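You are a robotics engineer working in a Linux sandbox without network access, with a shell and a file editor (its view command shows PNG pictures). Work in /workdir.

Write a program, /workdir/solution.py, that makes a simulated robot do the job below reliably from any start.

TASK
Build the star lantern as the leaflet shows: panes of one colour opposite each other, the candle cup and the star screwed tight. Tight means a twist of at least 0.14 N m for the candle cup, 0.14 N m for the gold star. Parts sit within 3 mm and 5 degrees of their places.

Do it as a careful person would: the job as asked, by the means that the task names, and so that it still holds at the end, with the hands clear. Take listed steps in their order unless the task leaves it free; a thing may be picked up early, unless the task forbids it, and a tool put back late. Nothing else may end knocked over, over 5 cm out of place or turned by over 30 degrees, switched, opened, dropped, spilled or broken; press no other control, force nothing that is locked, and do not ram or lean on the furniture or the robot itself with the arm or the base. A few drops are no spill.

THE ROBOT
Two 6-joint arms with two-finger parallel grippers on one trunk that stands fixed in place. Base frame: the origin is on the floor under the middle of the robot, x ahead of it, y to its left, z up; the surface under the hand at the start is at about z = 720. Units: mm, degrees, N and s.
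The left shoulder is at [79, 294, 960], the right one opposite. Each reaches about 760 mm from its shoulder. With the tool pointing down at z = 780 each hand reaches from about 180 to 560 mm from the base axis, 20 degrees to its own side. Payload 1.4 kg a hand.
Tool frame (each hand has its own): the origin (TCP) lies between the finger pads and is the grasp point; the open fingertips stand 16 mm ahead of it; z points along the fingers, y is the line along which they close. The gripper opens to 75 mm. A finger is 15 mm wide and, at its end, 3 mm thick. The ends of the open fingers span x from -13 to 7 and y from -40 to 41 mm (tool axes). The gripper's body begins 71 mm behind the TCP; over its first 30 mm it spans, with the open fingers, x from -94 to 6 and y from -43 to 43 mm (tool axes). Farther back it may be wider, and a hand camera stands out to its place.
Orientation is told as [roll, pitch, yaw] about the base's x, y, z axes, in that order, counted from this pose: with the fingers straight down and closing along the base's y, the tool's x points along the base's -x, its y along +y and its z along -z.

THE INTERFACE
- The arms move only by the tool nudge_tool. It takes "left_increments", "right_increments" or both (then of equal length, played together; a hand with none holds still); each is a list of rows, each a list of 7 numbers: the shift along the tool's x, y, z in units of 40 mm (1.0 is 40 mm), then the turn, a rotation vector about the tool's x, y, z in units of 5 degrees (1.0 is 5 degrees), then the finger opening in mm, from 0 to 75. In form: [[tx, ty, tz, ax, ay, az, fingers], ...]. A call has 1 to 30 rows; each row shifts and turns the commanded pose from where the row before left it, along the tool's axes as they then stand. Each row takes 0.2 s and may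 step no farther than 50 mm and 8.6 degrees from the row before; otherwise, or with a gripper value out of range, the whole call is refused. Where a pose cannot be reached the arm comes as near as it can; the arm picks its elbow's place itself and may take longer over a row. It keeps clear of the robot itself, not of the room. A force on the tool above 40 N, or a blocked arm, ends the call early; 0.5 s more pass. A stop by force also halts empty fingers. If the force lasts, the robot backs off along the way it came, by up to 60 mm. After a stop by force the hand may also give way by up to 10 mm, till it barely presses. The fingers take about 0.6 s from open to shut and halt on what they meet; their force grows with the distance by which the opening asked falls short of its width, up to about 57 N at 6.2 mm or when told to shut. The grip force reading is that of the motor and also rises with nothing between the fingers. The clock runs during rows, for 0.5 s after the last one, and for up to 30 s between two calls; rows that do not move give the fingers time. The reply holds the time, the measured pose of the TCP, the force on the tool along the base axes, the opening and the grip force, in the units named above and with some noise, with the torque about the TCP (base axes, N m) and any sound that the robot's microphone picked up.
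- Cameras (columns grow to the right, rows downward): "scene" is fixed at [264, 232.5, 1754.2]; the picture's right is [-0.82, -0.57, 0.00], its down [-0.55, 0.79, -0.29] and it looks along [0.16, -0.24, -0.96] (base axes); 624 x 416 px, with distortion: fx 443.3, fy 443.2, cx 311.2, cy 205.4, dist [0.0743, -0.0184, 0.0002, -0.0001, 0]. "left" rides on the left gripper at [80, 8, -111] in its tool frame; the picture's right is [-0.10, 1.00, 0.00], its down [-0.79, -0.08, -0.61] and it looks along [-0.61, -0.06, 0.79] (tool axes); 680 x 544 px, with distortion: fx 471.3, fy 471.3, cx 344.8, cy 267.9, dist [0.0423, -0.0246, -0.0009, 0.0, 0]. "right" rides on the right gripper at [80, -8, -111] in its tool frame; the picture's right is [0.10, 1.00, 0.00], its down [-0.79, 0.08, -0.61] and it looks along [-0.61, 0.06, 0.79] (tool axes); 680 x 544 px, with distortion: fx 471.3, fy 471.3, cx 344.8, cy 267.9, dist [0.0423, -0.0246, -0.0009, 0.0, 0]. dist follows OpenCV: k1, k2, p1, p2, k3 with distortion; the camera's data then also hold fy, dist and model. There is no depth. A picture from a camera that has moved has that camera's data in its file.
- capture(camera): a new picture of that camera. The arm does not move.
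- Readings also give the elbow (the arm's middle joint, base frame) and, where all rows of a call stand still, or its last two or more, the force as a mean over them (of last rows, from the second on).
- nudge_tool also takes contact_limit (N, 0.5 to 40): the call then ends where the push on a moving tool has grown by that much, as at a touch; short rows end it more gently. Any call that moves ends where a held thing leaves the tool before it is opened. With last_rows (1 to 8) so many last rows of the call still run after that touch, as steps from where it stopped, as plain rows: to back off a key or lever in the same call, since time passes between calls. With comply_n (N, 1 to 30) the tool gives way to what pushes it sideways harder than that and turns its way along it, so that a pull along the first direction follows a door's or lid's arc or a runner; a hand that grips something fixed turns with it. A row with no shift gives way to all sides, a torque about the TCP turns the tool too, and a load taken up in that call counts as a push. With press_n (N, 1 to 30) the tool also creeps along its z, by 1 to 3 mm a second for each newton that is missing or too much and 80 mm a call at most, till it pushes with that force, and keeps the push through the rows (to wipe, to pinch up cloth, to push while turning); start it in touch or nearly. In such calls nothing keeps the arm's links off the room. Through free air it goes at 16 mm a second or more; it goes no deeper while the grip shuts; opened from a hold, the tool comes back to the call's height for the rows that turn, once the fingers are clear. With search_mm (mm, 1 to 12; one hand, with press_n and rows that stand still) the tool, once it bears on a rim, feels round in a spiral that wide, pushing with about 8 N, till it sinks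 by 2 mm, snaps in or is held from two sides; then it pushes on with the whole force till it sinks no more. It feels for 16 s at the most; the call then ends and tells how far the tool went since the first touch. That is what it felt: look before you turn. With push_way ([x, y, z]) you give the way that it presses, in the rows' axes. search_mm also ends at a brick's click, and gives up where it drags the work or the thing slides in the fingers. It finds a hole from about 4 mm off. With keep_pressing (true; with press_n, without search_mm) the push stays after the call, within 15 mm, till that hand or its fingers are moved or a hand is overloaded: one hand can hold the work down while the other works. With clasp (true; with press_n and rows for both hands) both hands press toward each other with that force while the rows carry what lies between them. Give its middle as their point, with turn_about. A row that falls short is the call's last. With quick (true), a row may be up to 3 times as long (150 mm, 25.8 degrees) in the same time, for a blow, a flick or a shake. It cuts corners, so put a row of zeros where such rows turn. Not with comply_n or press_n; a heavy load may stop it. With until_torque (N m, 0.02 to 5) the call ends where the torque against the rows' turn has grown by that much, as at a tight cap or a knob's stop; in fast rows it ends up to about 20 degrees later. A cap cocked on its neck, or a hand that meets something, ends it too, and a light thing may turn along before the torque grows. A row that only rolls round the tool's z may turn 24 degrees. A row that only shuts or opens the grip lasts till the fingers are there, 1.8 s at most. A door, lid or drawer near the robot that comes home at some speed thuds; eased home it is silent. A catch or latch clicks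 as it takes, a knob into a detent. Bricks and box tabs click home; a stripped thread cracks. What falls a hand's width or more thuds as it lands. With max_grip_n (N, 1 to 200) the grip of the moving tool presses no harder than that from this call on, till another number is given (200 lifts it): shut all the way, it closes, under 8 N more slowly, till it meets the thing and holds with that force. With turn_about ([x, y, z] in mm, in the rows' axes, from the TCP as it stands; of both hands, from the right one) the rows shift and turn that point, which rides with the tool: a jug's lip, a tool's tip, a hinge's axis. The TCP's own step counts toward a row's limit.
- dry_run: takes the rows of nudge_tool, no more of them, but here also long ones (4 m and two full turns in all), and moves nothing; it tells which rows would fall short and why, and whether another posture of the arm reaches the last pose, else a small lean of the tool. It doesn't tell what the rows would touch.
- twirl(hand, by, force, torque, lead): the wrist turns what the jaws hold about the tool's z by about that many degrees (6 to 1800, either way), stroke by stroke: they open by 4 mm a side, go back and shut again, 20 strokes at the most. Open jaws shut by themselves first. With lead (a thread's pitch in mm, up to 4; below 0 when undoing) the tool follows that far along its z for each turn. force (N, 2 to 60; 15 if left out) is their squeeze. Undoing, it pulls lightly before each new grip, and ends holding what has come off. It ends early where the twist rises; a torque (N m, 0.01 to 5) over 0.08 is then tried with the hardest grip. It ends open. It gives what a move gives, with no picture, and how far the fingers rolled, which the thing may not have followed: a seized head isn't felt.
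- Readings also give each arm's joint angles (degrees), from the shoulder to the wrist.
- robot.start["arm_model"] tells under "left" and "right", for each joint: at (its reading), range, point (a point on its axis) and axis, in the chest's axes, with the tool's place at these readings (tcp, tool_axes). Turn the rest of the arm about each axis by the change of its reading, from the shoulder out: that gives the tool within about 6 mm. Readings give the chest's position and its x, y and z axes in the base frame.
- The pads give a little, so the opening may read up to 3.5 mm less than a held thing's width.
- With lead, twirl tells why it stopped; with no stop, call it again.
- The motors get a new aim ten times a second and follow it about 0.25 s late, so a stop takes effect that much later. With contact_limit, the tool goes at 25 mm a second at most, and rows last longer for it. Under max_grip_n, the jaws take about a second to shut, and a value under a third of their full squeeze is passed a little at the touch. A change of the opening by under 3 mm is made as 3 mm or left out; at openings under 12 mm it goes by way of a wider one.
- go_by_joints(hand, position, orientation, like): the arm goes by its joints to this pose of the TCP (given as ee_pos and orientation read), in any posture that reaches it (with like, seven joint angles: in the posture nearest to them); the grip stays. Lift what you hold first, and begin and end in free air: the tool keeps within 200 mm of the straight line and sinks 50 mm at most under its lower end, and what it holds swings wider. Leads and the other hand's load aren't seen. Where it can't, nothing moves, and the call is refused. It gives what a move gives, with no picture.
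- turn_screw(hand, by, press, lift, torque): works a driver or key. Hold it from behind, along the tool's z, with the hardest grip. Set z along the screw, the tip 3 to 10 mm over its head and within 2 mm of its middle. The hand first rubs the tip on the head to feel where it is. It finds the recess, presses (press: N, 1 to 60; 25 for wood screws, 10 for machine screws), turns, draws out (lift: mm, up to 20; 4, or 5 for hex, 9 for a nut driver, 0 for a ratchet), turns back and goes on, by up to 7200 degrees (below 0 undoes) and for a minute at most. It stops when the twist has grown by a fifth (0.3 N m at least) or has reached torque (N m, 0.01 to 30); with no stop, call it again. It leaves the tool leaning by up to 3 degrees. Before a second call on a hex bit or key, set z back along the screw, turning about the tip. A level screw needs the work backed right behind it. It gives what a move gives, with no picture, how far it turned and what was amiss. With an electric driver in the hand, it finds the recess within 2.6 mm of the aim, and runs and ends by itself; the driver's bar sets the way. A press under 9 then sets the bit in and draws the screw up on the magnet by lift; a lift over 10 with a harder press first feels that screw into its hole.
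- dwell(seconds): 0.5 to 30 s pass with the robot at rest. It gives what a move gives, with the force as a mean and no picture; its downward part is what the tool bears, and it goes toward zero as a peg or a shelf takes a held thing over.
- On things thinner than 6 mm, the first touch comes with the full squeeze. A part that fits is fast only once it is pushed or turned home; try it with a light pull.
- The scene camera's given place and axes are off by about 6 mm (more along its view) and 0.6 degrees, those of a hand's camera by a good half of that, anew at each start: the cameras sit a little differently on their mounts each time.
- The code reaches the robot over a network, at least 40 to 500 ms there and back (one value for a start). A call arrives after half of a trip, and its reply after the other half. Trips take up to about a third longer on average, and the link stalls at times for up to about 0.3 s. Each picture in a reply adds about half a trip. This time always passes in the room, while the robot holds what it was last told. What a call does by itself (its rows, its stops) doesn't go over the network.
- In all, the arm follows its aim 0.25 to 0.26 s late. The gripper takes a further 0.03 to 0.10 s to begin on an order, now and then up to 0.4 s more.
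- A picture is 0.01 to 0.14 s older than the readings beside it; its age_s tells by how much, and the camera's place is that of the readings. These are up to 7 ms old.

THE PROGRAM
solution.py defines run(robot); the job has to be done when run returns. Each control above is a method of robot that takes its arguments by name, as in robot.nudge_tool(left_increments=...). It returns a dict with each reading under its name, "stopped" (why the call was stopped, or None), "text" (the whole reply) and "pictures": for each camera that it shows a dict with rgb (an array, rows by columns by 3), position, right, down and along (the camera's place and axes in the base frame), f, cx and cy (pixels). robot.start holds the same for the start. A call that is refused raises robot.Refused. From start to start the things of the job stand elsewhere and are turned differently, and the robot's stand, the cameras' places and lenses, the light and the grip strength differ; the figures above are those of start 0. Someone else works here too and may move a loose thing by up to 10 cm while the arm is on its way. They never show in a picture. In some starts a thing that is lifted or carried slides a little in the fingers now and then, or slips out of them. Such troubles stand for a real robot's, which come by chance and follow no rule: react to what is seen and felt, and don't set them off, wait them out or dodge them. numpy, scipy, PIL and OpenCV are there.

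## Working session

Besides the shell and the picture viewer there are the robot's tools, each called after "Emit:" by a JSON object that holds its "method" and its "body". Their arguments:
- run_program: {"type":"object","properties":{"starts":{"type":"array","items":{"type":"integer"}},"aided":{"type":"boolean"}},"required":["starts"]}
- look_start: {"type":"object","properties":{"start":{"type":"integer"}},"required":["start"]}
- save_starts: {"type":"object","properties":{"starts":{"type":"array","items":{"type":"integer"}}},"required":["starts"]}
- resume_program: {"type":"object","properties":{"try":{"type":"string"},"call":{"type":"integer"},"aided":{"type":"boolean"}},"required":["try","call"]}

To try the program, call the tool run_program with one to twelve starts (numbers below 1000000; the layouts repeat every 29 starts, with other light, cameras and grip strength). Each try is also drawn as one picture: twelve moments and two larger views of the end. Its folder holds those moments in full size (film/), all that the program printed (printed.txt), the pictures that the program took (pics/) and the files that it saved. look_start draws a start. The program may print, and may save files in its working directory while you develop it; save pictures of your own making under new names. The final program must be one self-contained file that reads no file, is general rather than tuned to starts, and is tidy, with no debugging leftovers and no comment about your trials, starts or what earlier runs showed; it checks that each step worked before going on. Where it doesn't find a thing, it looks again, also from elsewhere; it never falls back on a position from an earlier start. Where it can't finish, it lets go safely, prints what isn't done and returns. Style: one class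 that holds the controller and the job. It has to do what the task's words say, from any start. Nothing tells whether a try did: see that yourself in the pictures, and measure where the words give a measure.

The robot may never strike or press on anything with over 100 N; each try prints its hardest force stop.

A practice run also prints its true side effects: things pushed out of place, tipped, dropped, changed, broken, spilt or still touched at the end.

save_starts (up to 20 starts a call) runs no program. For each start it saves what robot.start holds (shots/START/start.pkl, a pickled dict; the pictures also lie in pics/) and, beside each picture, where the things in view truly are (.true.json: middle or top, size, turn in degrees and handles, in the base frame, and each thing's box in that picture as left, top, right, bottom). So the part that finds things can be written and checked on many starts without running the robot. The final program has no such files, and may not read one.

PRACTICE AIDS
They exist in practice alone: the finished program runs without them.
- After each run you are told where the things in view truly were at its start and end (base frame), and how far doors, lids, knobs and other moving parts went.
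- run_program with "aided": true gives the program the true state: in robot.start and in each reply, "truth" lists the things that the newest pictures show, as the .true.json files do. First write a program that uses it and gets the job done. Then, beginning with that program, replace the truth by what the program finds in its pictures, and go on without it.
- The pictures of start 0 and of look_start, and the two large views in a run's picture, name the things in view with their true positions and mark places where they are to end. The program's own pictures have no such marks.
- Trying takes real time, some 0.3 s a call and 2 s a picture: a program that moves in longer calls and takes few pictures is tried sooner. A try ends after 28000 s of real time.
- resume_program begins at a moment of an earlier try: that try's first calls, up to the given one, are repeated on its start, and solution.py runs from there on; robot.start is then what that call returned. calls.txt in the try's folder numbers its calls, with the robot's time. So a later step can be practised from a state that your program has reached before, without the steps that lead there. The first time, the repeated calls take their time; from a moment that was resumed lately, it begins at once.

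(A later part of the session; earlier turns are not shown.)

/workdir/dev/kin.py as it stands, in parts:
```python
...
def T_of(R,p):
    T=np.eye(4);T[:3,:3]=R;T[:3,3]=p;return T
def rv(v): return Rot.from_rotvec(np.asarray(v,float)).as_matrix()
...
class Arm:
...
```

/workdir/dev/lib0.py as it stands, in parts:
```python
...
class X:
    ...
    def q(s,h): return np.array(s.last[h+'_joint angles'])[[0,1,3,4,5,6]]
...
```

```bash
cd /workdir && python3 -c "
import cv2
im=cv2.imread('start0/pics/000_scene.png');print(im.shape)
cv2.imwrite('tmp/m.png',cv2.resize(im,None,fx=2,fy=2,interpolation=cv2.INTER_CUBIC))
"; cat shots/0/pics/000_scene.true.json | head -c 3500; cat dev/mont.py dev/crop.py; ls runs/005_start0 runs/005_start0/pics | head -80
```

```text
(416, 624, 3)
{"time_s": 0.0, "things": [{"name": "short candle", "centre": [415.0, -103.0, 765.0], "size": [22.0, 22.0, 72.0], "yaw": -8.0, "tilt": 0, "foot_top_z": [729.0, 801.0], "box": [331, 166, 343, 184]}, {"name": "grooved post", "centre": [430.0, 210.0, 807.0], "size": [20.0, 20.0, 156.0], "yaw": -90.0, "tilt": 0, "foot_top_z": [729.0, 885.0]}, {"name": "grooved post", "centre": [430.0, 270.0, 807.0], "size": [20.0, 20.0, 156.0], "yaw": -90.0, "tilt": 0, "foot_top_z": [729.0, 885.0], "box": [223, 293, 246, 311]}, {"name": "grooved post", "centre": [430.0, 330.0, 807.0], "size": [20.0, 20.0, 156.0], "yaw": -90.0, "tilt": 0, "foot_top_z": [729.0, 885.0], "box": [203, 319, 228, 334]}, {"name": "grooved post", "centre": [430.0, 390.0, 807.0], "size": [20.0, 20.0, 156.0], "yaw": -90.0, "tilt": 0, "foot_top_z": [729.0, 885.0], "box": [183, 345, 212, 361]}, {"name": "red pane", "centre": [440.0, -217.0, 793.0], "size": [88.0, 3.0, 127.0], "yaw": 0.0, "tilt": 1, "foot_top_z": [729.0, 856.0], "box": [338, 106, 374, 147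]}, {"name": "green pane", "centre": [440.0, -269.0, 793.0], "size": [88.0, 3.0, 127.0], "yaw": 0.0, "tilt": 1, "foot_top_z": [729.0, 856.0], "box": [350, 90, 387, 132]}, {"name": "red pane", "centre": [440.0, -321.0, 793.0], "size": [88.0, 3.0, 127.0], "yaw": 0.0, "tilt": 1, "foot_top_z": [729.0, 856.0], "box": [361, 72, 399, 116]}, {"name": "green pane", "centre": [440.0, -373.0, 793.0], "size": [88.0, 3.0, 127.0], "yaw": 0.0, "tilt": 1, "foot_top_z": [729.0, 856.0], "box": [373, 56, 411, 101]}, {"name": "top frame", "centre": [588.0, 276.0, 738.0], "size": [130.0, 130.0, 18.0], "yaw": -38.0, "tilt": 0, "foot_top_z": [729.0, 747.0], "box": [147, 232, 218, 304]}, {"name": "tin roof", "centre": [600.0, -240.0, 768.0], "size": [144.0, 144.0, 79.0], "yaw": -90.0, "tilt": 0, "foot_top_z": [729.0, 808.0], "box": [267, 65, 344, 135]}, {"name": "candle cup", "centre": [415.0, -41.0, 744.0], "size": [32.0, 32.0, 30.0], "yaw": -148.0, "tilt": 0, "foot_top_z": [729.0, 759.0], "box": [315, 190, 329, 206]}, {"name": "gold star", "centre": [357.0, -75.0, 737.0], "size": [42.0, 26.0, 55.0], "yaw": 36.0, "tilt": 105, "foot_top_z": [714.0, 761.0], "box": [341, 193, 357, 213]}, {"name": "lantern board", "centre": [515.0, 10.0, 734.0], "size": [840.0, 340.0, 29.0], "yaw": -90.0, "tilt": 0, "foot_top_z": [720.0, 749.0], "box": [105, 37, 424, 394]}, {"name": "lantern base", "centre": [560.0, 10.0, 742.0], "size": [130.0, 130.0, 27.0], "yaw": -90.0, "tilt": 0, "foot_top_z": [729.0, 756.0], "box": [223, 148, 298, 220]}, {"name": "yellow t-shirt", "centre": [685.0, -532.0, 758.0], "corners": [[770.0, -557.0, 722.0], [781.0, -471.0, 727.0], [607.0, -486.0, 722.0], [591.0, -604.0, 730.0]], "top_z": 851.0, "own_corners": [[687.0, -605.0, 721.0], [677.0, -544.0, 721.0], [771.0, -477.0, 721.0], [605.0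, -586.0, 721.0]], "lies_open": 0.18, "neck": [687.0, -452.0, 732.0], "box": [299, -7, 383, 34]}]}import sys
from PIL import Image, ImageDraw
# usage: mont.py out cols scale rot files...
out=sys.argv[1];cols=int(sys.argv[2]);sc=float(sys.argv[3]);rot=int(sys.argv[4]);fs=sys.argv[5:]
ims=[Image.open(f).convert('RGB').rotate(rot) for f in fs]
w=int(max(i.width for i in ims)*sc);h=int(max(i.height for i in ims)*sc)
W=Image.new('RGB',(w*cols,h*((len(ims)+cols-1)//cols)))
for j,(i,f) in enumerate(zip(ims,fs)):
    i=i.resize((int(i.width*sc),int(i.height*sc)),Image.LANCZOS)
    ImageDraw.Draw(i).text((3,3),f.split('/')[-1],fill=(255,0,255))
    W.paste(i,((j%cols)*w,(j//cols)*h))
W.save(out)
import sys
from PIL import Image, ImageDraw
# crop.py out scale  file x0 y0 x1 y1 ...
out=sys.argv[1];sc=int(sys.argv[2]);a=sys.argv[3:];ims=[]
for i in range(0,len(a),5):
    b=list(map(int,a[i+1:i+5]));im=Image.open(a[i]).convert('RGB').crop(b);ims.append(im.resize((im.width*sc,im.height*sc),Image.BICUBIC).rotate(180))
W=Image.new('RGB',(sum(i.width for i in ims),max(i.height for i in ims)));x=0
for i in ims: W.paste(i,(x,0));x+=i.width
W.save(out)
runs/005_start0:
calls.txt
film
film.png
log.pkl
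pics
printed.txt
solution.py

runs/005_start0/pics:
000_left.json
000_left.png
000_right.json
000_right.png
000_scene.json
000_scene.png
002_left.json
002_left.png
005_left.json
005_left.png
007_left.json
007_left.png
068_left.json
068_left.png
071_left.json
071_left.png
074_left.json
074_left.png
076_left.json
076_left.png
079_left.json
079_left.png
081_left.json
081_left.png
084_left.json
084_left.png
086_left.json
086_left.png
089_left.json
089_left.png
091_left.json
091_left.png
094_left.json
094_left.png
098_left.json
098_left.png
101_left.json
101_left.png
103_left.json
103_left.png
106_left.json
106_left.png
108_left.json
108_left.png
111_left.json
111_left.png
113_right.json
113_right.png
116_right.json
116_right.png
118_right.json
118_right.png
121_right.json
121_right.png
123_right.json
123_right.png
125_right.json
125_right.png
128_right.json
128_right.png
130_right.json
130_right.png
132_right.json
132_right.png
135_right.json
135_right.png
137_right.json
137_right.png
140_right.json
140_right.png
```

View /workdir/tmp/m.png

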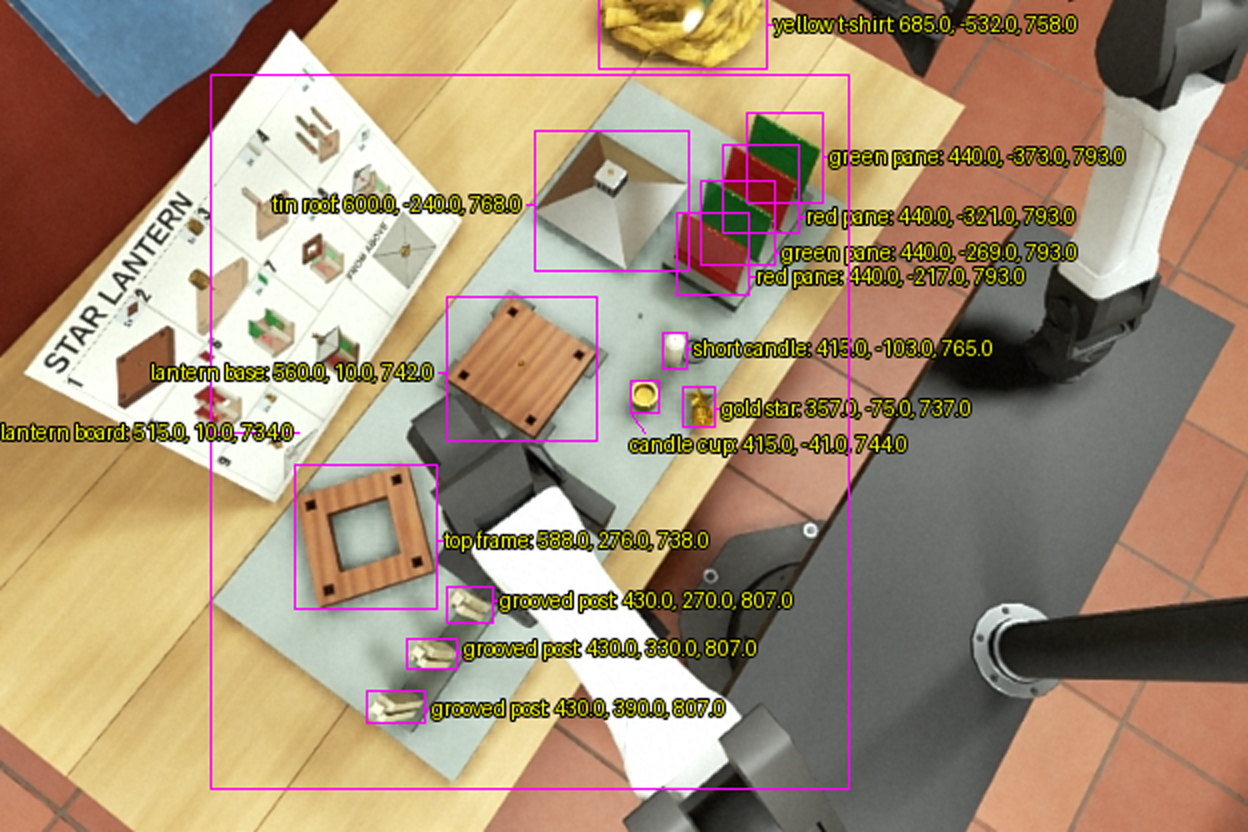

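```bash
cd /workdir && P=runs/005_start0/pics; python3 dev/mont.py tmp/m.png 3 0.8 180 $P/116_right.png $P/118_right.png $P/123_right.png $P/128_right.png $P/130_right.png $P/132_right.png $P/135_right.png $P/137_right.png $P/089_left.png
```

```text
(no output)
```

View /workdir/tmp/m.png

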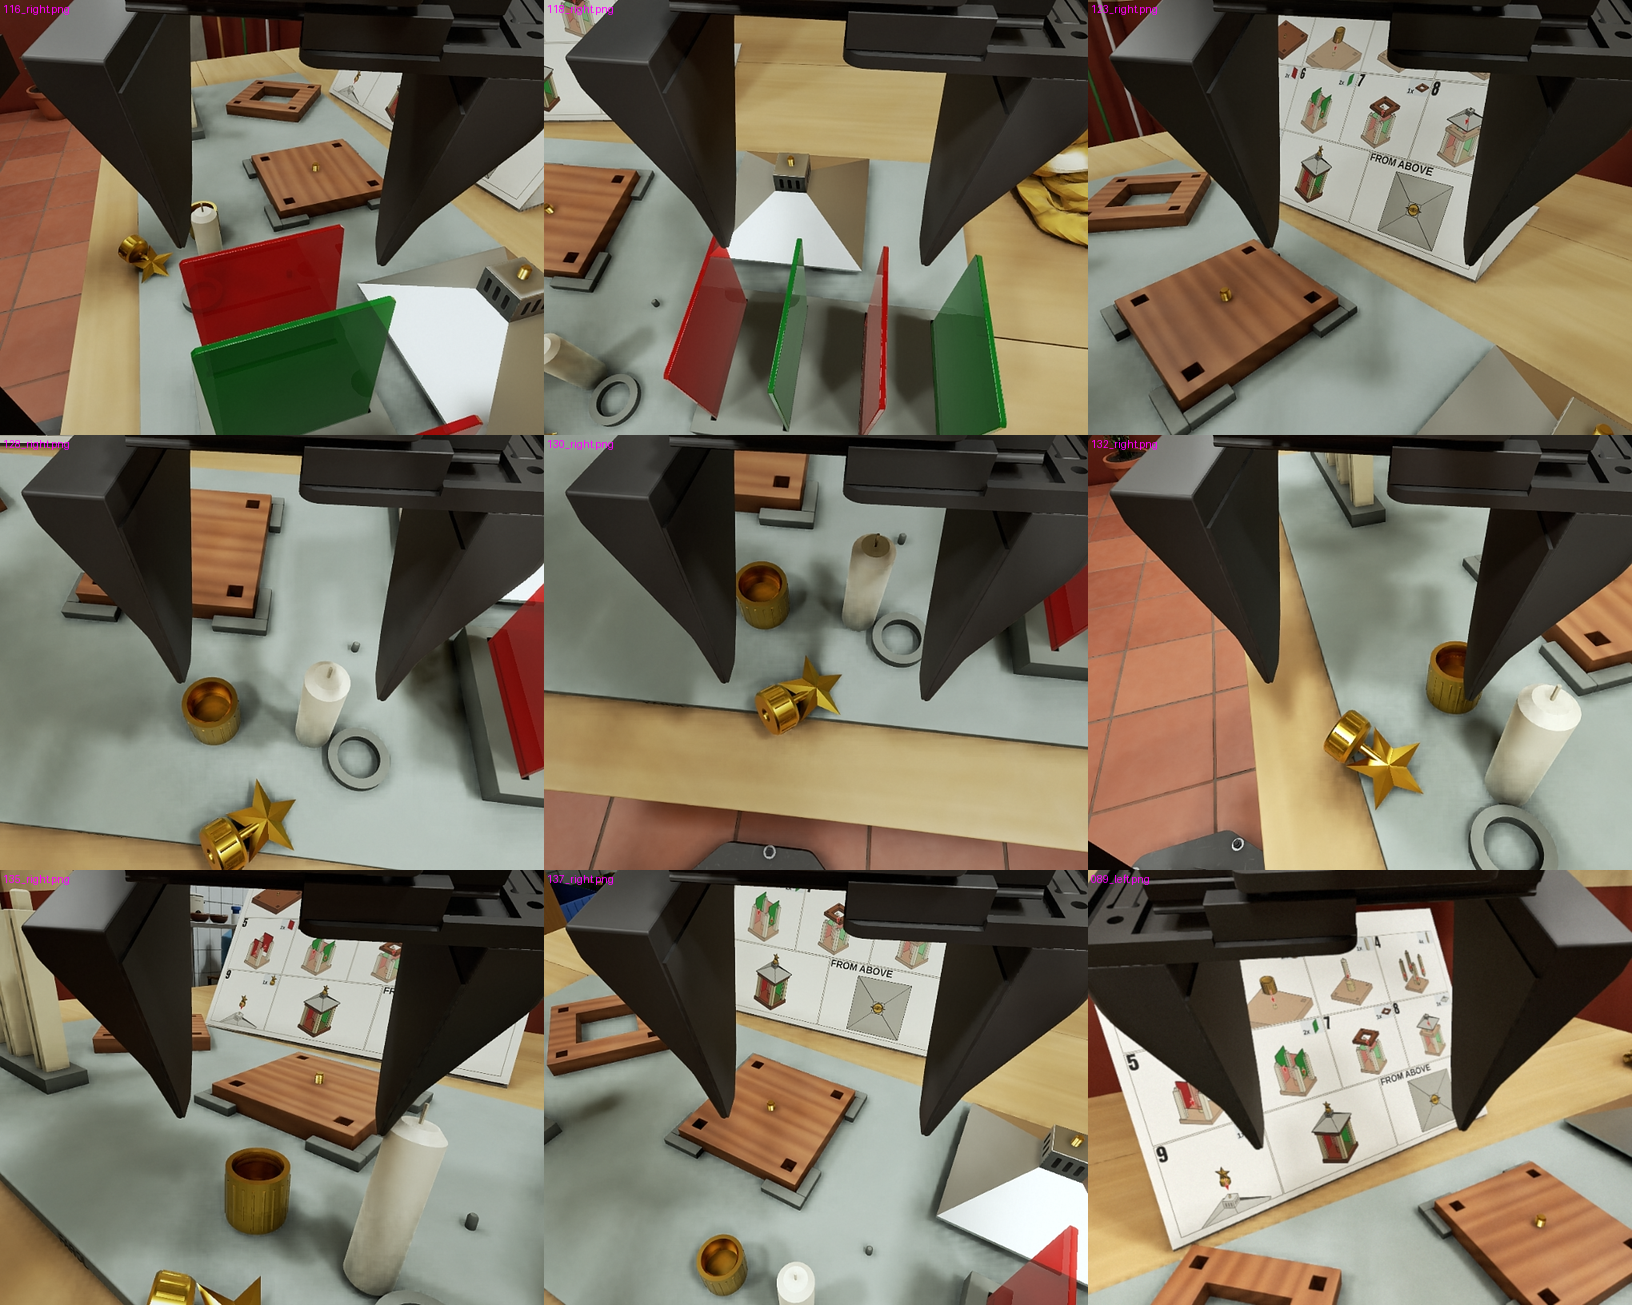

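```bash
cd /workdir && cat > solution.py <<'E'
import time
def run(robot):
    t=time.time()
    r=robot.nudge_tool(left_increments=[[0,0,-0.5,0,0,0,75]])
    d=robot.dry_run(left_increments=[[0,0,0,0,0,0,75]])
    if abs(robot.start['left_ee_pos'][0]-348.4)<0.5:
        print(r['text']);print(d)
    t1=time.time()
    for i in range(4): robot.nudge_tool(left_increments=[[0,0,0.05*(-1)**i,0,0,0,75]]*30)
    t2=time.time()
    robot.capture(camera='left');t3=time.time();robot.capture(camera='scene');t4=time.time()
    import os
    print('wall',round(t%10000,1),round(t1-t,1),round(t2-t1,1),round(t3-t2,1),round(t4-t3,1),os.cpu_count(),os.getcwd())
E
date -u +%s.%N
```

```text
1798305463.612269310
```

Emit:
{"method": "run_program", "body": {"starts": [0,1,2,3]}}

```text
start 0: the program ran to its end; ended at 29 s after 8 calls; force stops 0; side effects: none; picture: runs/009_start0/film.png
truly, at the start (base frame, mm): short candle middle [415.0, -103.0, 765.0], turned -8.0 degrees; grooved post middle [430.0, 210.0, 807.0], turned -90.0 degrees; grooved post middle [430.0, 270.0, 807.0], turned -90.0 degrees; grooved post middle [430.0, 330.0, 807.0], turned -90.0 degrees; grooved post middle [430.0, 390.0, 807.0], turned -90.0 degrees; red pane middle [440.0, -217.0, 793.0], turned 0.0 degrees; green pane middle [440.0, -269.0, 793.0], turned 0.0 degrees; red pane middle [440.0, -321.0, 793.0], turned 0.0 degrees; green pane middle [440.0, -373.0, 793.0], turned 0.0 degrees; top frame middle [588.0, 276.0, 738.0], turned -38.0 degrees; tin roof middle [600.0, -240.0, 768.0], turned -90.0 degrees; candle cup middle [415.0, -41.0, 744.0], turned -148.0 degrees; gold star middle [357.0, -75.0, 737.0], turned 36.0 degrees; lantern board middle [515.0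, 10.0, 734.0], turned -90.0 degrees; lantern base middle [560.0, 10.0, 742.0], turned -90.0 degrees; yellow t-shirt middle [685.0, -532.0, 758.0], its own corners (two of the hem, then the upper outer ends) [[687.0, -605.0, 721.0], [677.0, -544.0, 721.0], [771.0, -477.0, 721.0], [605.0, -586.0, 721.0]], the middle of its top edge [687.0, -452.0, 732.0], 18% lying open
truly, at the end (base frame, mm): short candle middle [415.0, -103.0, 765.0], turned -8.0 degrees; grooved post middle [430.0, 210.0, 807.0], turned -90.0 degrees; grooved post middle [430.0, 270.0, 807.0], turned -90.0 degrees; grooved post middle [430.0, 330.0, 807.0], turned -90.0 degrees; grooved post middle [430.0, 390.0, 807.0], turned -90.0 degrees; red pane middle [440.0, -217.0, 793.0], turned 0.0 degrees; green pane middle [440.0, -269.0, 793.0], turned 0.0 degrees; red pane middle [440.0, -321.0, 793.0], turned 0.0 degrees; green pane middle [440.0, -373.0, 793.0], turned 0.0 degrees; top frame middle [588.0, 276.0, 738.0], turned -38.0 degrees; tin roof middle [600.0, -240.0, 768.0], turned -90.0 degrees; candle cup middle [415.0, -41.0, 744.0], turned -148.0 degrees; gold star middle [357.0, -75.0, 737.0], turned 36.0 degrees; lantern board middle [515.0, 10.0, 734.0], turned -90.0 degrees; lantern base middle [560.0, 10.0, 742.0], turned -90.0 degrees; yellow t-shirt middle [685.0, -532.0, 758.0], its own corners (two of the hem, then the upper outer ends) [[687.0, -605.0, 721.0], [677.0, -544.0, 721.0], [771.0, -477.0, 721.0], [605.0, -586.0, 721.0]], the middle of its top edge [687.0, -452.0, 732.0], 18% lying open
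time: 0.9
left_ee_pos: [348.8, 188.0, 959.0]
left_orientation: [-0.1, -0.1, -0.5]
left_wrist_force: [-1.3, 0.1, -2.7]
left_wrist_torque: [-0.02, -0.09, 0.01]
left_gripper_width: 75.1
left_grip_force: 0.0
left_joint angles: [18.6, 17.3, 0.0, 89.3, 73.2, 89.9, 18.2]
left_elbow: [153.1, 268.1, 1211.9]
right_ee_pos: [341.2, -504.9, 949.5]
right_orientation: [-0.5, -0.8, -0.9]
right_wrist_force: [-0.1, 0.8, -0.5]
right_wrist_torque: [0.02, 0.03, -0.01]
right_gripper_width: 75.1
right_grip_force: 0.1
right_joint angles: [-32.3, 24.3, 0.0, 81.8, 72.9, 90.0, -31.4]
right_elbow: [169.0, -369.1, 1201.1]
left joints allow a turn about the tool's z of: [140.0, -100.0]
chest position: [-0.1, -0.0, 960.2]
chest axes: [[1.0, 0.0, 0.0], [0.0, 1.0, 0.0], [0.0, 0.0, 1.0]]
{'stopped': None, 'text': 'every row is in reach', 'every row is in reach': '', 'pictures': {}}
wall 5480.3 0.7 12.5 1.0 0.5 2 /workdir/runs/009_start0

start 1: the program ran to its end; ended at 29 s after 8 calls; force stops 0; side effects: none; picture: runs/009_start1/film.png
truly, at the start (base frame, mm): short candle middle [411.0, -105.0, 765.0], turned 36.0 degrees; grooved post middle [480.0, 160.0, 807.0], turned -90.0 degrees; grooved post middle [480.0, 220.0, 807.0], turned -90.0 degrees; grooved post middle [480.0, 280.0, 807.0], turned -90.0 degrees; grooved post middle [480.0, 340.0, 807.0], turned -90.0 degrees; red pane middle [490.0, -267.0, 793.0], turned 0.0 degrees; green pane middle [490.0, -319.0, 793.0], turned 0.0 degrees; red pane middle [490.0, -371.0, 793.0], turned 0.0 degrees; green pane middle [490.0, -423.0, 793.0], turned 0.0 degrees; top frame middle [637.0, 226.0, 738.0], turned 114.0 degrees; tin roof middle [664.0, -382.0, 768.0], turned 120.0 degrees; candle cup middle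 [532.0, 101.0, 744.0], turned -60.0 degrees; gold star middle [395.0, -184.0, 735.0], turned -26.0 degrees; lantern board middle [565.0, -40.0, 734.0], turned -90.0 degrees; lantern base middle [610.0, -40.0, 742.0], turned -90.0 degrees
truly, at the end (base frame, mm): short candle middle [411.0, -105.0, 765.0], turned 36.0 degrees; grooved post middle [480.0, 160.0, 807.0], turned -90.0 degrees; grooved post middle [480.0, 220.0, 807.0], turned -90.0 degrees; grooved post middle [480.0, 280.0, 807.0], turned -90.0 degrees; grooved post middle [480.0, 340.0, 807.0], turned -90.0 degrees; red pane middle [490.0, -267.0, 793.0], turned 0.0 degrees; green pane middle [490.0, -319.0, 793.0], turned 0.0 degrees; red pane middle [490.0, -371.0, 793.0], turned 0.0 degrees; green pane middle [490.0, -423.0, 793.0], turned 0.0 degrees; top frame middle [637.0, 226.0, 738.0], turned 114.0 degrees; tin roof middle [664.0, -382.0, 768.0], turned 120.0 degrees; candle cup middle [532.0, 101.0, 744.0], turned -60.0 degrees; gold star middle [395.0, -184.0, 735.0], turned -26.0 degrees; lantern board middle [565.0, -40.0, 734.0], turned -90.0 degrees; lantern base middle [610.0, -40.0, 742.0], turned -90.0 degrees
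wall 5481.1 0.7 12.9 0.9 0.6 2 /workdir/runs/009_start1

start 2: the program ran to its end; ended at 28 s after 8 calls; force stops 0; side effects: none; picture: runs/009_start2/film.png
truly, at the start (base frame, mm): short candle middle [460.0, -70.0, 765.0], turned -121.0 degrees; grooved post middle [430.0, 210.0, 807.0], turned -90.0 degrees; grooved post middle [430.0, 270.0, 807.0], turned -90.0 degrees; grooved post middle [430.0, 330.0, 807.0], turned -90.0 degrees; grooved post middle [430.0, 390.0, 807.0], turned -90.0 degrees; red pane middle [440.0, -217.0, 793.0], turned 0.0 degrees; green pane middle [440.0, -269.0, 793.0], turned 0.0 degrees; red pane middle [440.0, -321.0, 793.0], turned 0.0 degrees; green pane middle [440.0, -373.0, 793.0], turned 0.0 degrees; top frame middle [593.0, 271.0, 738.0], turned -42.0 degrees; tin roof middle [599.0, -330.0, 768.0], turned 54.0 degrees; candle cup middle [463.0, 58.0, 744.0], turned -95.0 degrees; gold star middle [371.0, -73.0, 737.0], turned -114.0 degrees
truly, at the end (base frame, mm): short candle middle [460.0, -70.0, 765.0], turned -121.0 degrees; grooved post middle [430.0, 210.0, 807.0], turned -90.0 degrees; grooved post middle [430.0, 270.0, 807.0], turned -90.0 degrees; grooved post middle [430.0, 330.0, 807.0], turned -90.0 degrees; grooved post middle [430.0, 390.0, 807.0], turned -90.0 degrees; red pane middle [440.0, -217.0, 793.0], turned 0.0 degrees; green pane middle [440.0, -269.0, 793.0], turned 0.0 degrees; red pane middle [440.0, -321.0, 793.0], turned 0.0 degrees; green pane middle [440.0, -373.0, 793.0], turned 0.0 degrees; top frame middle [593.0, 271.0, 738.0], turned -42.0 degrees; tin roof middle [599.0, -330.0, 768.0], turned 54.0 degrees; candle cup middle [463.0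, 58.0, 744.0], turned -95.0 degrees; gold star middle [371.0, -73.0, 737.0], turned -114.0 degrees
wall 5480.7 0.6 11.5 0.9 0.5 2 /workdir/runs/009_start2

start 3: the program ran to its end; ended at 28 s after 8 calls; force stops 0; side effects: none; picture: runs/009_start3/film.png
truly, at the start (base frame, mm): short candle middle [463.0, -28.0, 765.0], turned -177.0 degrees; grooved post middle [430.0, 260.0, 807.0], turned -90.0 degrees; grooved post middle [430.0, 320.0, 807.0], turned -90.0 degrees; grooved post middle [430.0, 380.0, 807.0], turned -90.0 degrees; grooved post middle [430.0, 440.0, 807.0], turned -90.0 degrees; red pane middle [440.0, -167.0, 793.0], turned 0.0 degrees; green pane middle [440.0, -219.0, 793.0], turned 0.0 degrees; red pane middle [440.0, -271.0, 793.0], turned 0.0 degrees; green pane middle [440.0, -323.0, 793.0], turned 0.0 degrees; top frame middle [632.0, 377.0, 738.0], turned 36.0 degrees; tin roof middle [599.0, -232.0, 768.0], turned 73.0 degrees; candle cup middle [521.0, 159.0, 744.0], turned 13.0 degrees; gold star middle [453.0, -82.0, 737.0], turned 46.0 degrees; lantern board middle [515.0, 60.0, 734.0], turned -90.0 degrees; lantern base middle [560.0, 60.0, 742.0], turned -90.0 degrees
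truly, at the end (base frame, mm): short candle middle [463.0, -28.0, 765.0], turned -177.0 degrees; grooved post middle [430.0, 260.0, 807.0], turned -90.0 degrees; grooved post middle [430.0, 320.0, 807.0], turned -90.0 degrees; grooved post middle [430.0, 380.0, 807.0], turned -90.0 degrees; grooved post middle [430.0, 440.0, 807.0], turned -90.0 degrees; red pane middle [440.0, -167.0, 793.0], turned 0.0 degrees; green pane middle [440.0, -219.0, 793.0], turned 0.0 degrees; red pane middle [440.0, -271.0, 793.0], turned 0.0 degrees; green pane middle [440.0, -323.0, 793.0], turned 0.0 degrees; top frame middle [632.0, 377.0, 738.0], turned 36.0 degrees; tin roof middle [599.0, -232.0, 768.0], turned 73.0 degrees; candle cup middle [521.0, 159.0, 744.0], turned 13.0 degrees; gold star middle [453.0, -82.0, 737.0], turned 46.0 degrees; lantern board middle [515.0, 60.0, 734.0], turned -90.0 degrees; lantern base middle [560.0, 60.0, 742.0], turned -90.0 degrees
wall 5480.8 0.6 8.9 0.9 0.5 2 /workdir/runs/009_start3
```

```bash
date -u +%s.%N
```

```text
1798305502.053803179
```

```bash
cd /workdir/dev
cat > chk4.py <<'E'
exec(open('kin.py').read());import pickle
for n in (0,1,5,10,20):
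    st=pickle.load(open(f'../shots/{n}/start.pkl','rb'))
    print(n,st['chest position'],np.array(st['chest axes']).ravel())
    for h in('left','right'):
        A=Arm(st,h);q=np.array([0,0,90,90,90,0.])
        T=np.eye(4);P=[];X=[]
        for i in range(6):
            P.append(T[:3,:3]@A.pt[i]+T[:3,3]);X.append(T[:3,:3]@A.ax[i])
            R=rv(A.ax[i]*np.radians(q[i]-A.at[i])); T=T@T_of(R,A.pt[i]-R@A.pt[i])
        T=T@A.M
        if n<2: print(np.c_[P,X,A.rng],T[:3])
        else: print(P[0],T[:3,3])
print(st.keys(),st['arm_model']['left'])
E
python3 chk4.py
```

```text
0 [-0.1, -0.0, 960.2] [ 1.e+00 -2.e-04  0.e+00  2.e-04  1.e+00  0.e+00  0.e+00  0.e+00  1.e+00]
[[ 5.99000000e+01  3.00000000e+02  9.19300000e+02  0.00000000e+00
   0.00000000e+00 -1.00000000e+00 -1.48000000e+02  1.73000000e+02]
 [ 7.98541933e+01  2.99986992e+02  9.60200000e+02 -2.31302146e-05
   1.00000000e+00  0.00000000e+00 -8.80000000e+01  1.18000000e+02]
 [ 7.99105603e+01  2.99991973e+02  1.22421552e+03 -2.31302146e-05
   1.00000000e+00 -5.67264035e-18  2.00000000e+00  1.75000000e+02]
 [ 3.24905575e+02  2.99946461e+02  1.28417885e+03 -2.31302146e-05
   1.00000000e+00 -3.66282632e-18 -8.80000000e+01  8.80000000e+01]
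 [ 3.64407905e+02  3.00015173e+02  1.21017797e+03  9.99999998e-01
   2.31302146e-05 -6.15734181e-05  2.00000000e+00  1.78000000e+02]
 [ 3.24890064e+02  2.99978646e+02  1.17487742e+03  1.20899354e-04
   6.86315112e-05  9.99999990e-01 -1.18000000e+02  1.18000000e+02]] [[-9.99999995e-01 -5.66556023e-05 -8.49276463e-05  2.80934583e+02]
 [-5.66525404e-05  9.99999998e-01 -3.60557009e-05  3.00026343e+02]
 [ 8.49296889e-05 -3.60508894e-05 -9.99999996e-01  1.04386248e+03]]
[[ 5.99000000e+01 -3.00000000e+02  9.19300000e+02  0.00000000e+00
   0.00000000e+00  1.00000000e+00 -1.48000000e+02  1.73000000e+02]
 [ 7.99024755e+01 -3.00031202e+02  9.60200000e+02 -5.07891932e-05
   9.99999999e-01  0.00000000e+00 -8.80000000e+01  1.18000000e+02]
 [ 7.98749935e+01 -2.99996406e+02  1.22423855e+03 -5.07891932e-05
   9.99999999e-01  2.34001647e-17  2.00000000e+00  1.75000000e+02]
 [ 3.24935325e+02 -2.99980539e+02  1.28420533e+03 -5.07891932e-05
   9.99999999e-01 -2.84071831e-17 -8.80000000e+01  8.80000000e+01]
 [ 3.64373992e+02 -2.99976556e+02  1.21023417e+03 -9.99999999e-01
  -2.86497515e-05 -4.61013038e-05  2.00000000e+00  1.78000000e+02]
 [ 3.24906024e+02 -3.00007433e+02  1.17489045e+03  1.65219615e-05
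  -9.83022056e-06 -1.00000000e+00 -1.18000000e+02  1.18000000e+02]] [[-9.99999993e-01 -1.11343671e-04  4.57656616e-05  2.80876983e+02]
 [-1.11344432e-04  9.99999994e-01 -1.66414685e-05 -2.99950901e+02]
 [-4.57638084e-05 -1.66465641e-05 -9.99999999e-01  1.04389011e+03]]
1 [0.1, 0.0, 959.7] [ 1.e+00 -2.e-04  0.e+00  2.e-04  1.e+00  0.e+00  0.e+00  0.e+00  1.e+00]
[[ 6.01000000e+01  3.00000000e+02  9.18800000e+02  0.00000000e+00
   0.00000000e+00 -1.00000000e+00 -1.48000000e+02  1.73000000e+02]
 [ 8.00971920e+01  2.99951906e+02  9.59700000e+02 -8.76770863e-06
   1.00000000e+00  0.00000000e+00 -8.80000000e+01  1.18000000e+02]
 [ 8.01085005e+01  3.00008075e+02  1.22369941e+03 -8.76770863e-06
   1.00000000e+00  9.26570140e-18  2.00000000e+00  1.75000000e+02]
 [ 3.25127062e+02  2.99912215e+02  1.28368195e+03 -8.76770863e-06
   1.00000000e+00 -2.76392799e-18 -8.80000000e+01  8.80000000e+01]
 [ 3.64613943e+02  2.99983910e+02  1.20965168e+03  9.99999998e-01
  -1.94027030e-05 -6.36828302e-05  2.00000000e+00  1.78000000e+02]
 [ 3.25145273e+02  3.00018907e+02  1.17436836e+03  2.06896889e-05
  -4.65744970e-05  9.99999999e-01 -1.18000000e+02  1.18000000e+02]] [[-9.99999999e-01  1.63805380e-05 -3.24745245e-05  2.81077528e+02]
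 [ 1.63780062e-05  9.99999997e-01  7.79600824e-05  3.00039832e+02]
 [ 3.24758014e-05  7.79595505e-05 -9.99999996e-01  1.04341381e+03]]
[[ 6.01000000e+01 -3.00000000e+02  9.18800000e+02  0.00000000e+00
   0.00000000e+00  1.00000000e+00 -1.48000000e+02  1.73000000e+02]
 [ 8.00811739e+01 -2.99948152e+02  9.59700000e+02  1.76938218e-05
   1.00000000e+00  0.00000000e+00 -8.80000000e+01  1.18000000e+02]
 [ 8.00762697e+01 -2.99963813e+02  1.22370276e+03  1.76938218e-05
   1.00000000e+00  2.99705055e-17  2.00000000e+00  1.75000000e+02]
 [ 3.25095358e+02 -2.99958568e+02  1.28371865e+03  1.76938218e-05
   1.00000000e+00  1.15899860e-17 -8.80000000e+01  8.80000000e+01]
 [ 3.64620814e+02 -3.00004938e+02  1.20967328e+03 -9.99999986e-01
   1.76938216e-05  1.65114105e-04  2.00000000e+00  1.78000000e+02]
 [ 3.25098860e+02 -2.99995215e+02  1.17441389e+03 -1.05462359e-04
   9.08335356e-05 -9.99999990e-01 -1.18000000e+02  1.18000000e+02]] [[-9.99999990e-01 -5.21371248e-05 -1.32986819e-04  2.81057340e+02]
 [-5.21478813e-05  9.99999995e-01  8.08819873e-05 -3.00027032e+02]
 [ 1.32982602e-04  8.08889214e-05 -9.99999988e-01  1.04341811e+03]]
5 [-0.0, -0.1, 959.9] [ 1.e+00 -2.e-04  0.e+00  2.e-04  1.e+00  0.e+00  0.e+00  0.e+00  1.e+00]
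[ 60.  299.9 919. ] [ 281.04189864  299.94703959 1043.64987811]
[  60.  -300.1  919. ] [ 281.02569847 -300.12221468 1043.60058165]
10 [-0.0, -0.1, 959.9] [ 1.e+00 -2.e-04  0.e+00  2.e-04  1.e+00  0.e+00  0.e+00  0.e+00  1.e+00]
[ 60.  299.9 919. ] [ 280.987097    299.95792083 1043.64595938]
[  60.  -300.1  919. ] [ 280.96507023 -300.18615592 1043.64545275]
20 [-0.2, -0.1, 960.0] [ 1.e+00 -2.e-04  0.e+00  2.e-04  1.e+00  0.e+00  0.e+00  0.e+00  1.e+00]
[ 59.8 299.9 919.1] [ 280.83372922  299.87484768 1043.75995261]
[  59.8 -300.1  919.1] [ 280.82918169 -300.06818772 1043.75189971]
dict_keys(['stopped', 'text', 'time', 'left_ee_pos', 'left_orientation', 'left_wrist_force', 'left_wrist_torque', 'left_gripper_width', 'left_grip_force', 'left_joint angles', 'left_elbow', 'right_ee_pos', 'right_orientation', 'right_wrist_force', 'right_wrist_torque', 'right_gripper_width', 'right_grip_force', 'right_joint angles', 'right_elbow', 'chest position', 'chest axes', 'pictures', 'arm_model']) {'at': [-29.17, 24.54, 0.0, 81.62, 72.79, 90.31, -28.34], 'range': [[-148.0, 173.0], [-88.0, 118.0], [0.0, 0.0], [2.0, 175.0], [-88.0, 88.0], [2.0, 178.0], [-118.0, 118.0]], 'point': [[60.0, 300.0, -40.9], [77.5, 309.7, 0.0], [77.5, 309.7, 0.0], [173.2, 363.2, 240.2], [393.3, 486.0, 229.6], [428.9, 505.9, 156.4], [394.9, 487.2, 120.4]], 'axis': [[0.0, 0.0, -1.0], [-0.4874, 0.8732, 0.0], [0.0, 0.0, 0.0], [-0.4874, 0.8732, 0.0], [-0.4874, 0.8732, 0.0], [0.8731, 0.4873, 0.0184], [-0.0135, -0.0137, 0.9998]], 'slides': [False, False, False, False, False, False, False], 'tcp': [352.7, 488.3, -11.2], 'tool_axes': [[-0.9998, -0.0143, -0.0137], [-0.0145, 0.9998, 0.0135], [0.0135, 0.0137, -0.9998]]}
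```

```bash
cd /workdir && ls runs/008_start0/pics/*.png; cat dev/ex5.py dev/tri.py; python3 dev/mont.py tmp/m.png 2 1.0 180 $(ls runs/008_start0/pics/*.png | grep -v 000_ | head -4)
```

```text
runs/008_start0/pics/000_left.png
runs/008_start0/pics/000_right.png
runs/008_start0/pics/000_scene.png
runs/008_start0/pics/002_left.png
runs/008_start0/pics/005_left.png
runs/008_start0/pics/008_left.png
runs/008_start0/pics/010_left.png
runs/008_start0/pics/014_left.png
runs/008_start0/pics/016_left.png
def run(robot):
    x=X(robot)
    r=robot.go_by_joints(hand='right',position=[380,-150,1000],orientation=[0,-20,0]);print(r['text'][:900]);x.last=r;x.cmd['right']=tool([380,-150,1000],0,20);x.show('right')
    x.goj('left',tool([380,230,1090],-85,50));x.pic('left')
    x.goj('left',tool([400,130,1080],-85,55));x.pic('left')
    x.goj('right',tool([380,-150,1000],70,20));x.pic('left')
    x.g['right']=0;x.goj('right',tool([380,-150,1010],70,20));x.pic('left')
    x.goj('right',tool([380,-150,1010],-60,20));x.pic('left')
    x.g['right']=75;x.goj('right',tool([380,-150,1000],-60,20));x.pic('left')
    x.save()
exec(open('kin.py').read());exec(open('lib0.py').read());exec(open('vis0.py').read())
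from scipy.optimize import least_squares
log=pickle.load(open('../runs/006_start0/log.pkl','rb'))
g=[d for d in log if d['tag'][0]=='g']
def toolview(d,h):
    v=View(d['pictures'][h]);v.T=np.linalg.inv(pose(d,h))@v.T;return v
Ms={}
for h in('left','right'):
    L=[toolview(pickle.load(open(f'../shots/{s}/start.pkl','rb')),h).T for s in range(29)]
    Ms[h]=T_of(Rot.from_matrix([T[:3,:3] for T in L]).mean().as_matrix(),np.mean([T[:3,3] for T in L],0));print(h,Ms[h])
vs=[];cam=[]
for d in g[:5]+g[6:11]:
    v=View(d['pictures'][d['cam']]);v.T=Ms[d['cam']].copy();v.w=d[d['cam']+'_gripper_width'];v.h=d['cam'];v.id=int(v.h=='right');vs.append(v)
for s in range(1,29):
    st=pickle.load(open(f'../shots/{s}/start.pkl','rb'))
    for h in('left','right'):
        v=View(st['pictures'][h]);v.T=Ms[h].copy();v.w=75.1;v.h=h;v.id=2*s+(h=='right');vs.append(v)
def tri(s,obs):
    f=lambda P:np.concatenate([vs[0].proj(P+[0,s*w/2,0])-np.array(u) for w,u in obs])
    r=least_squares(f,[0,0,0.]);return r.x*[1,s,1]
for nm,s,obs in [('tip',-1,[(75,(212,218)),(35,(277,212)),(0,(334,207))]),('knee',-1,[(75,(168,282)),(35,(240,275)),(0,(305,270))]),
  ('hip',-1,[(75,(10,420)),(35,(108,410)),(0,(205,403))]),('base',-1,[(75,(0,452)),(35,(97,443)),(0,(197,440))]),
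  ('step',-1,[(75,(118,409)),(35,(221,402)),(0,(314,395))]),('step',1,[(75,(556,381)),(35,(444,388)),(0,(346,394))]),
  ('far1',-1,[(75,(225,275)),(35,(289,270))]),('far2',-1,[(75,(223,440)),(35,(289,434))]),
  ('bar',1,[(75,(346,452)),(35,(232,460)),(0,(128,466))]),('bar2',1,[(35,(572,428)),(0,(462,433))])]:
    print(nm,tri(s,obs))
pickle.dump((Ms,[(v.rgb,v.w,v.h,v.id) for v in vs]),open('../tmp/fing.pkl','wb'))
```

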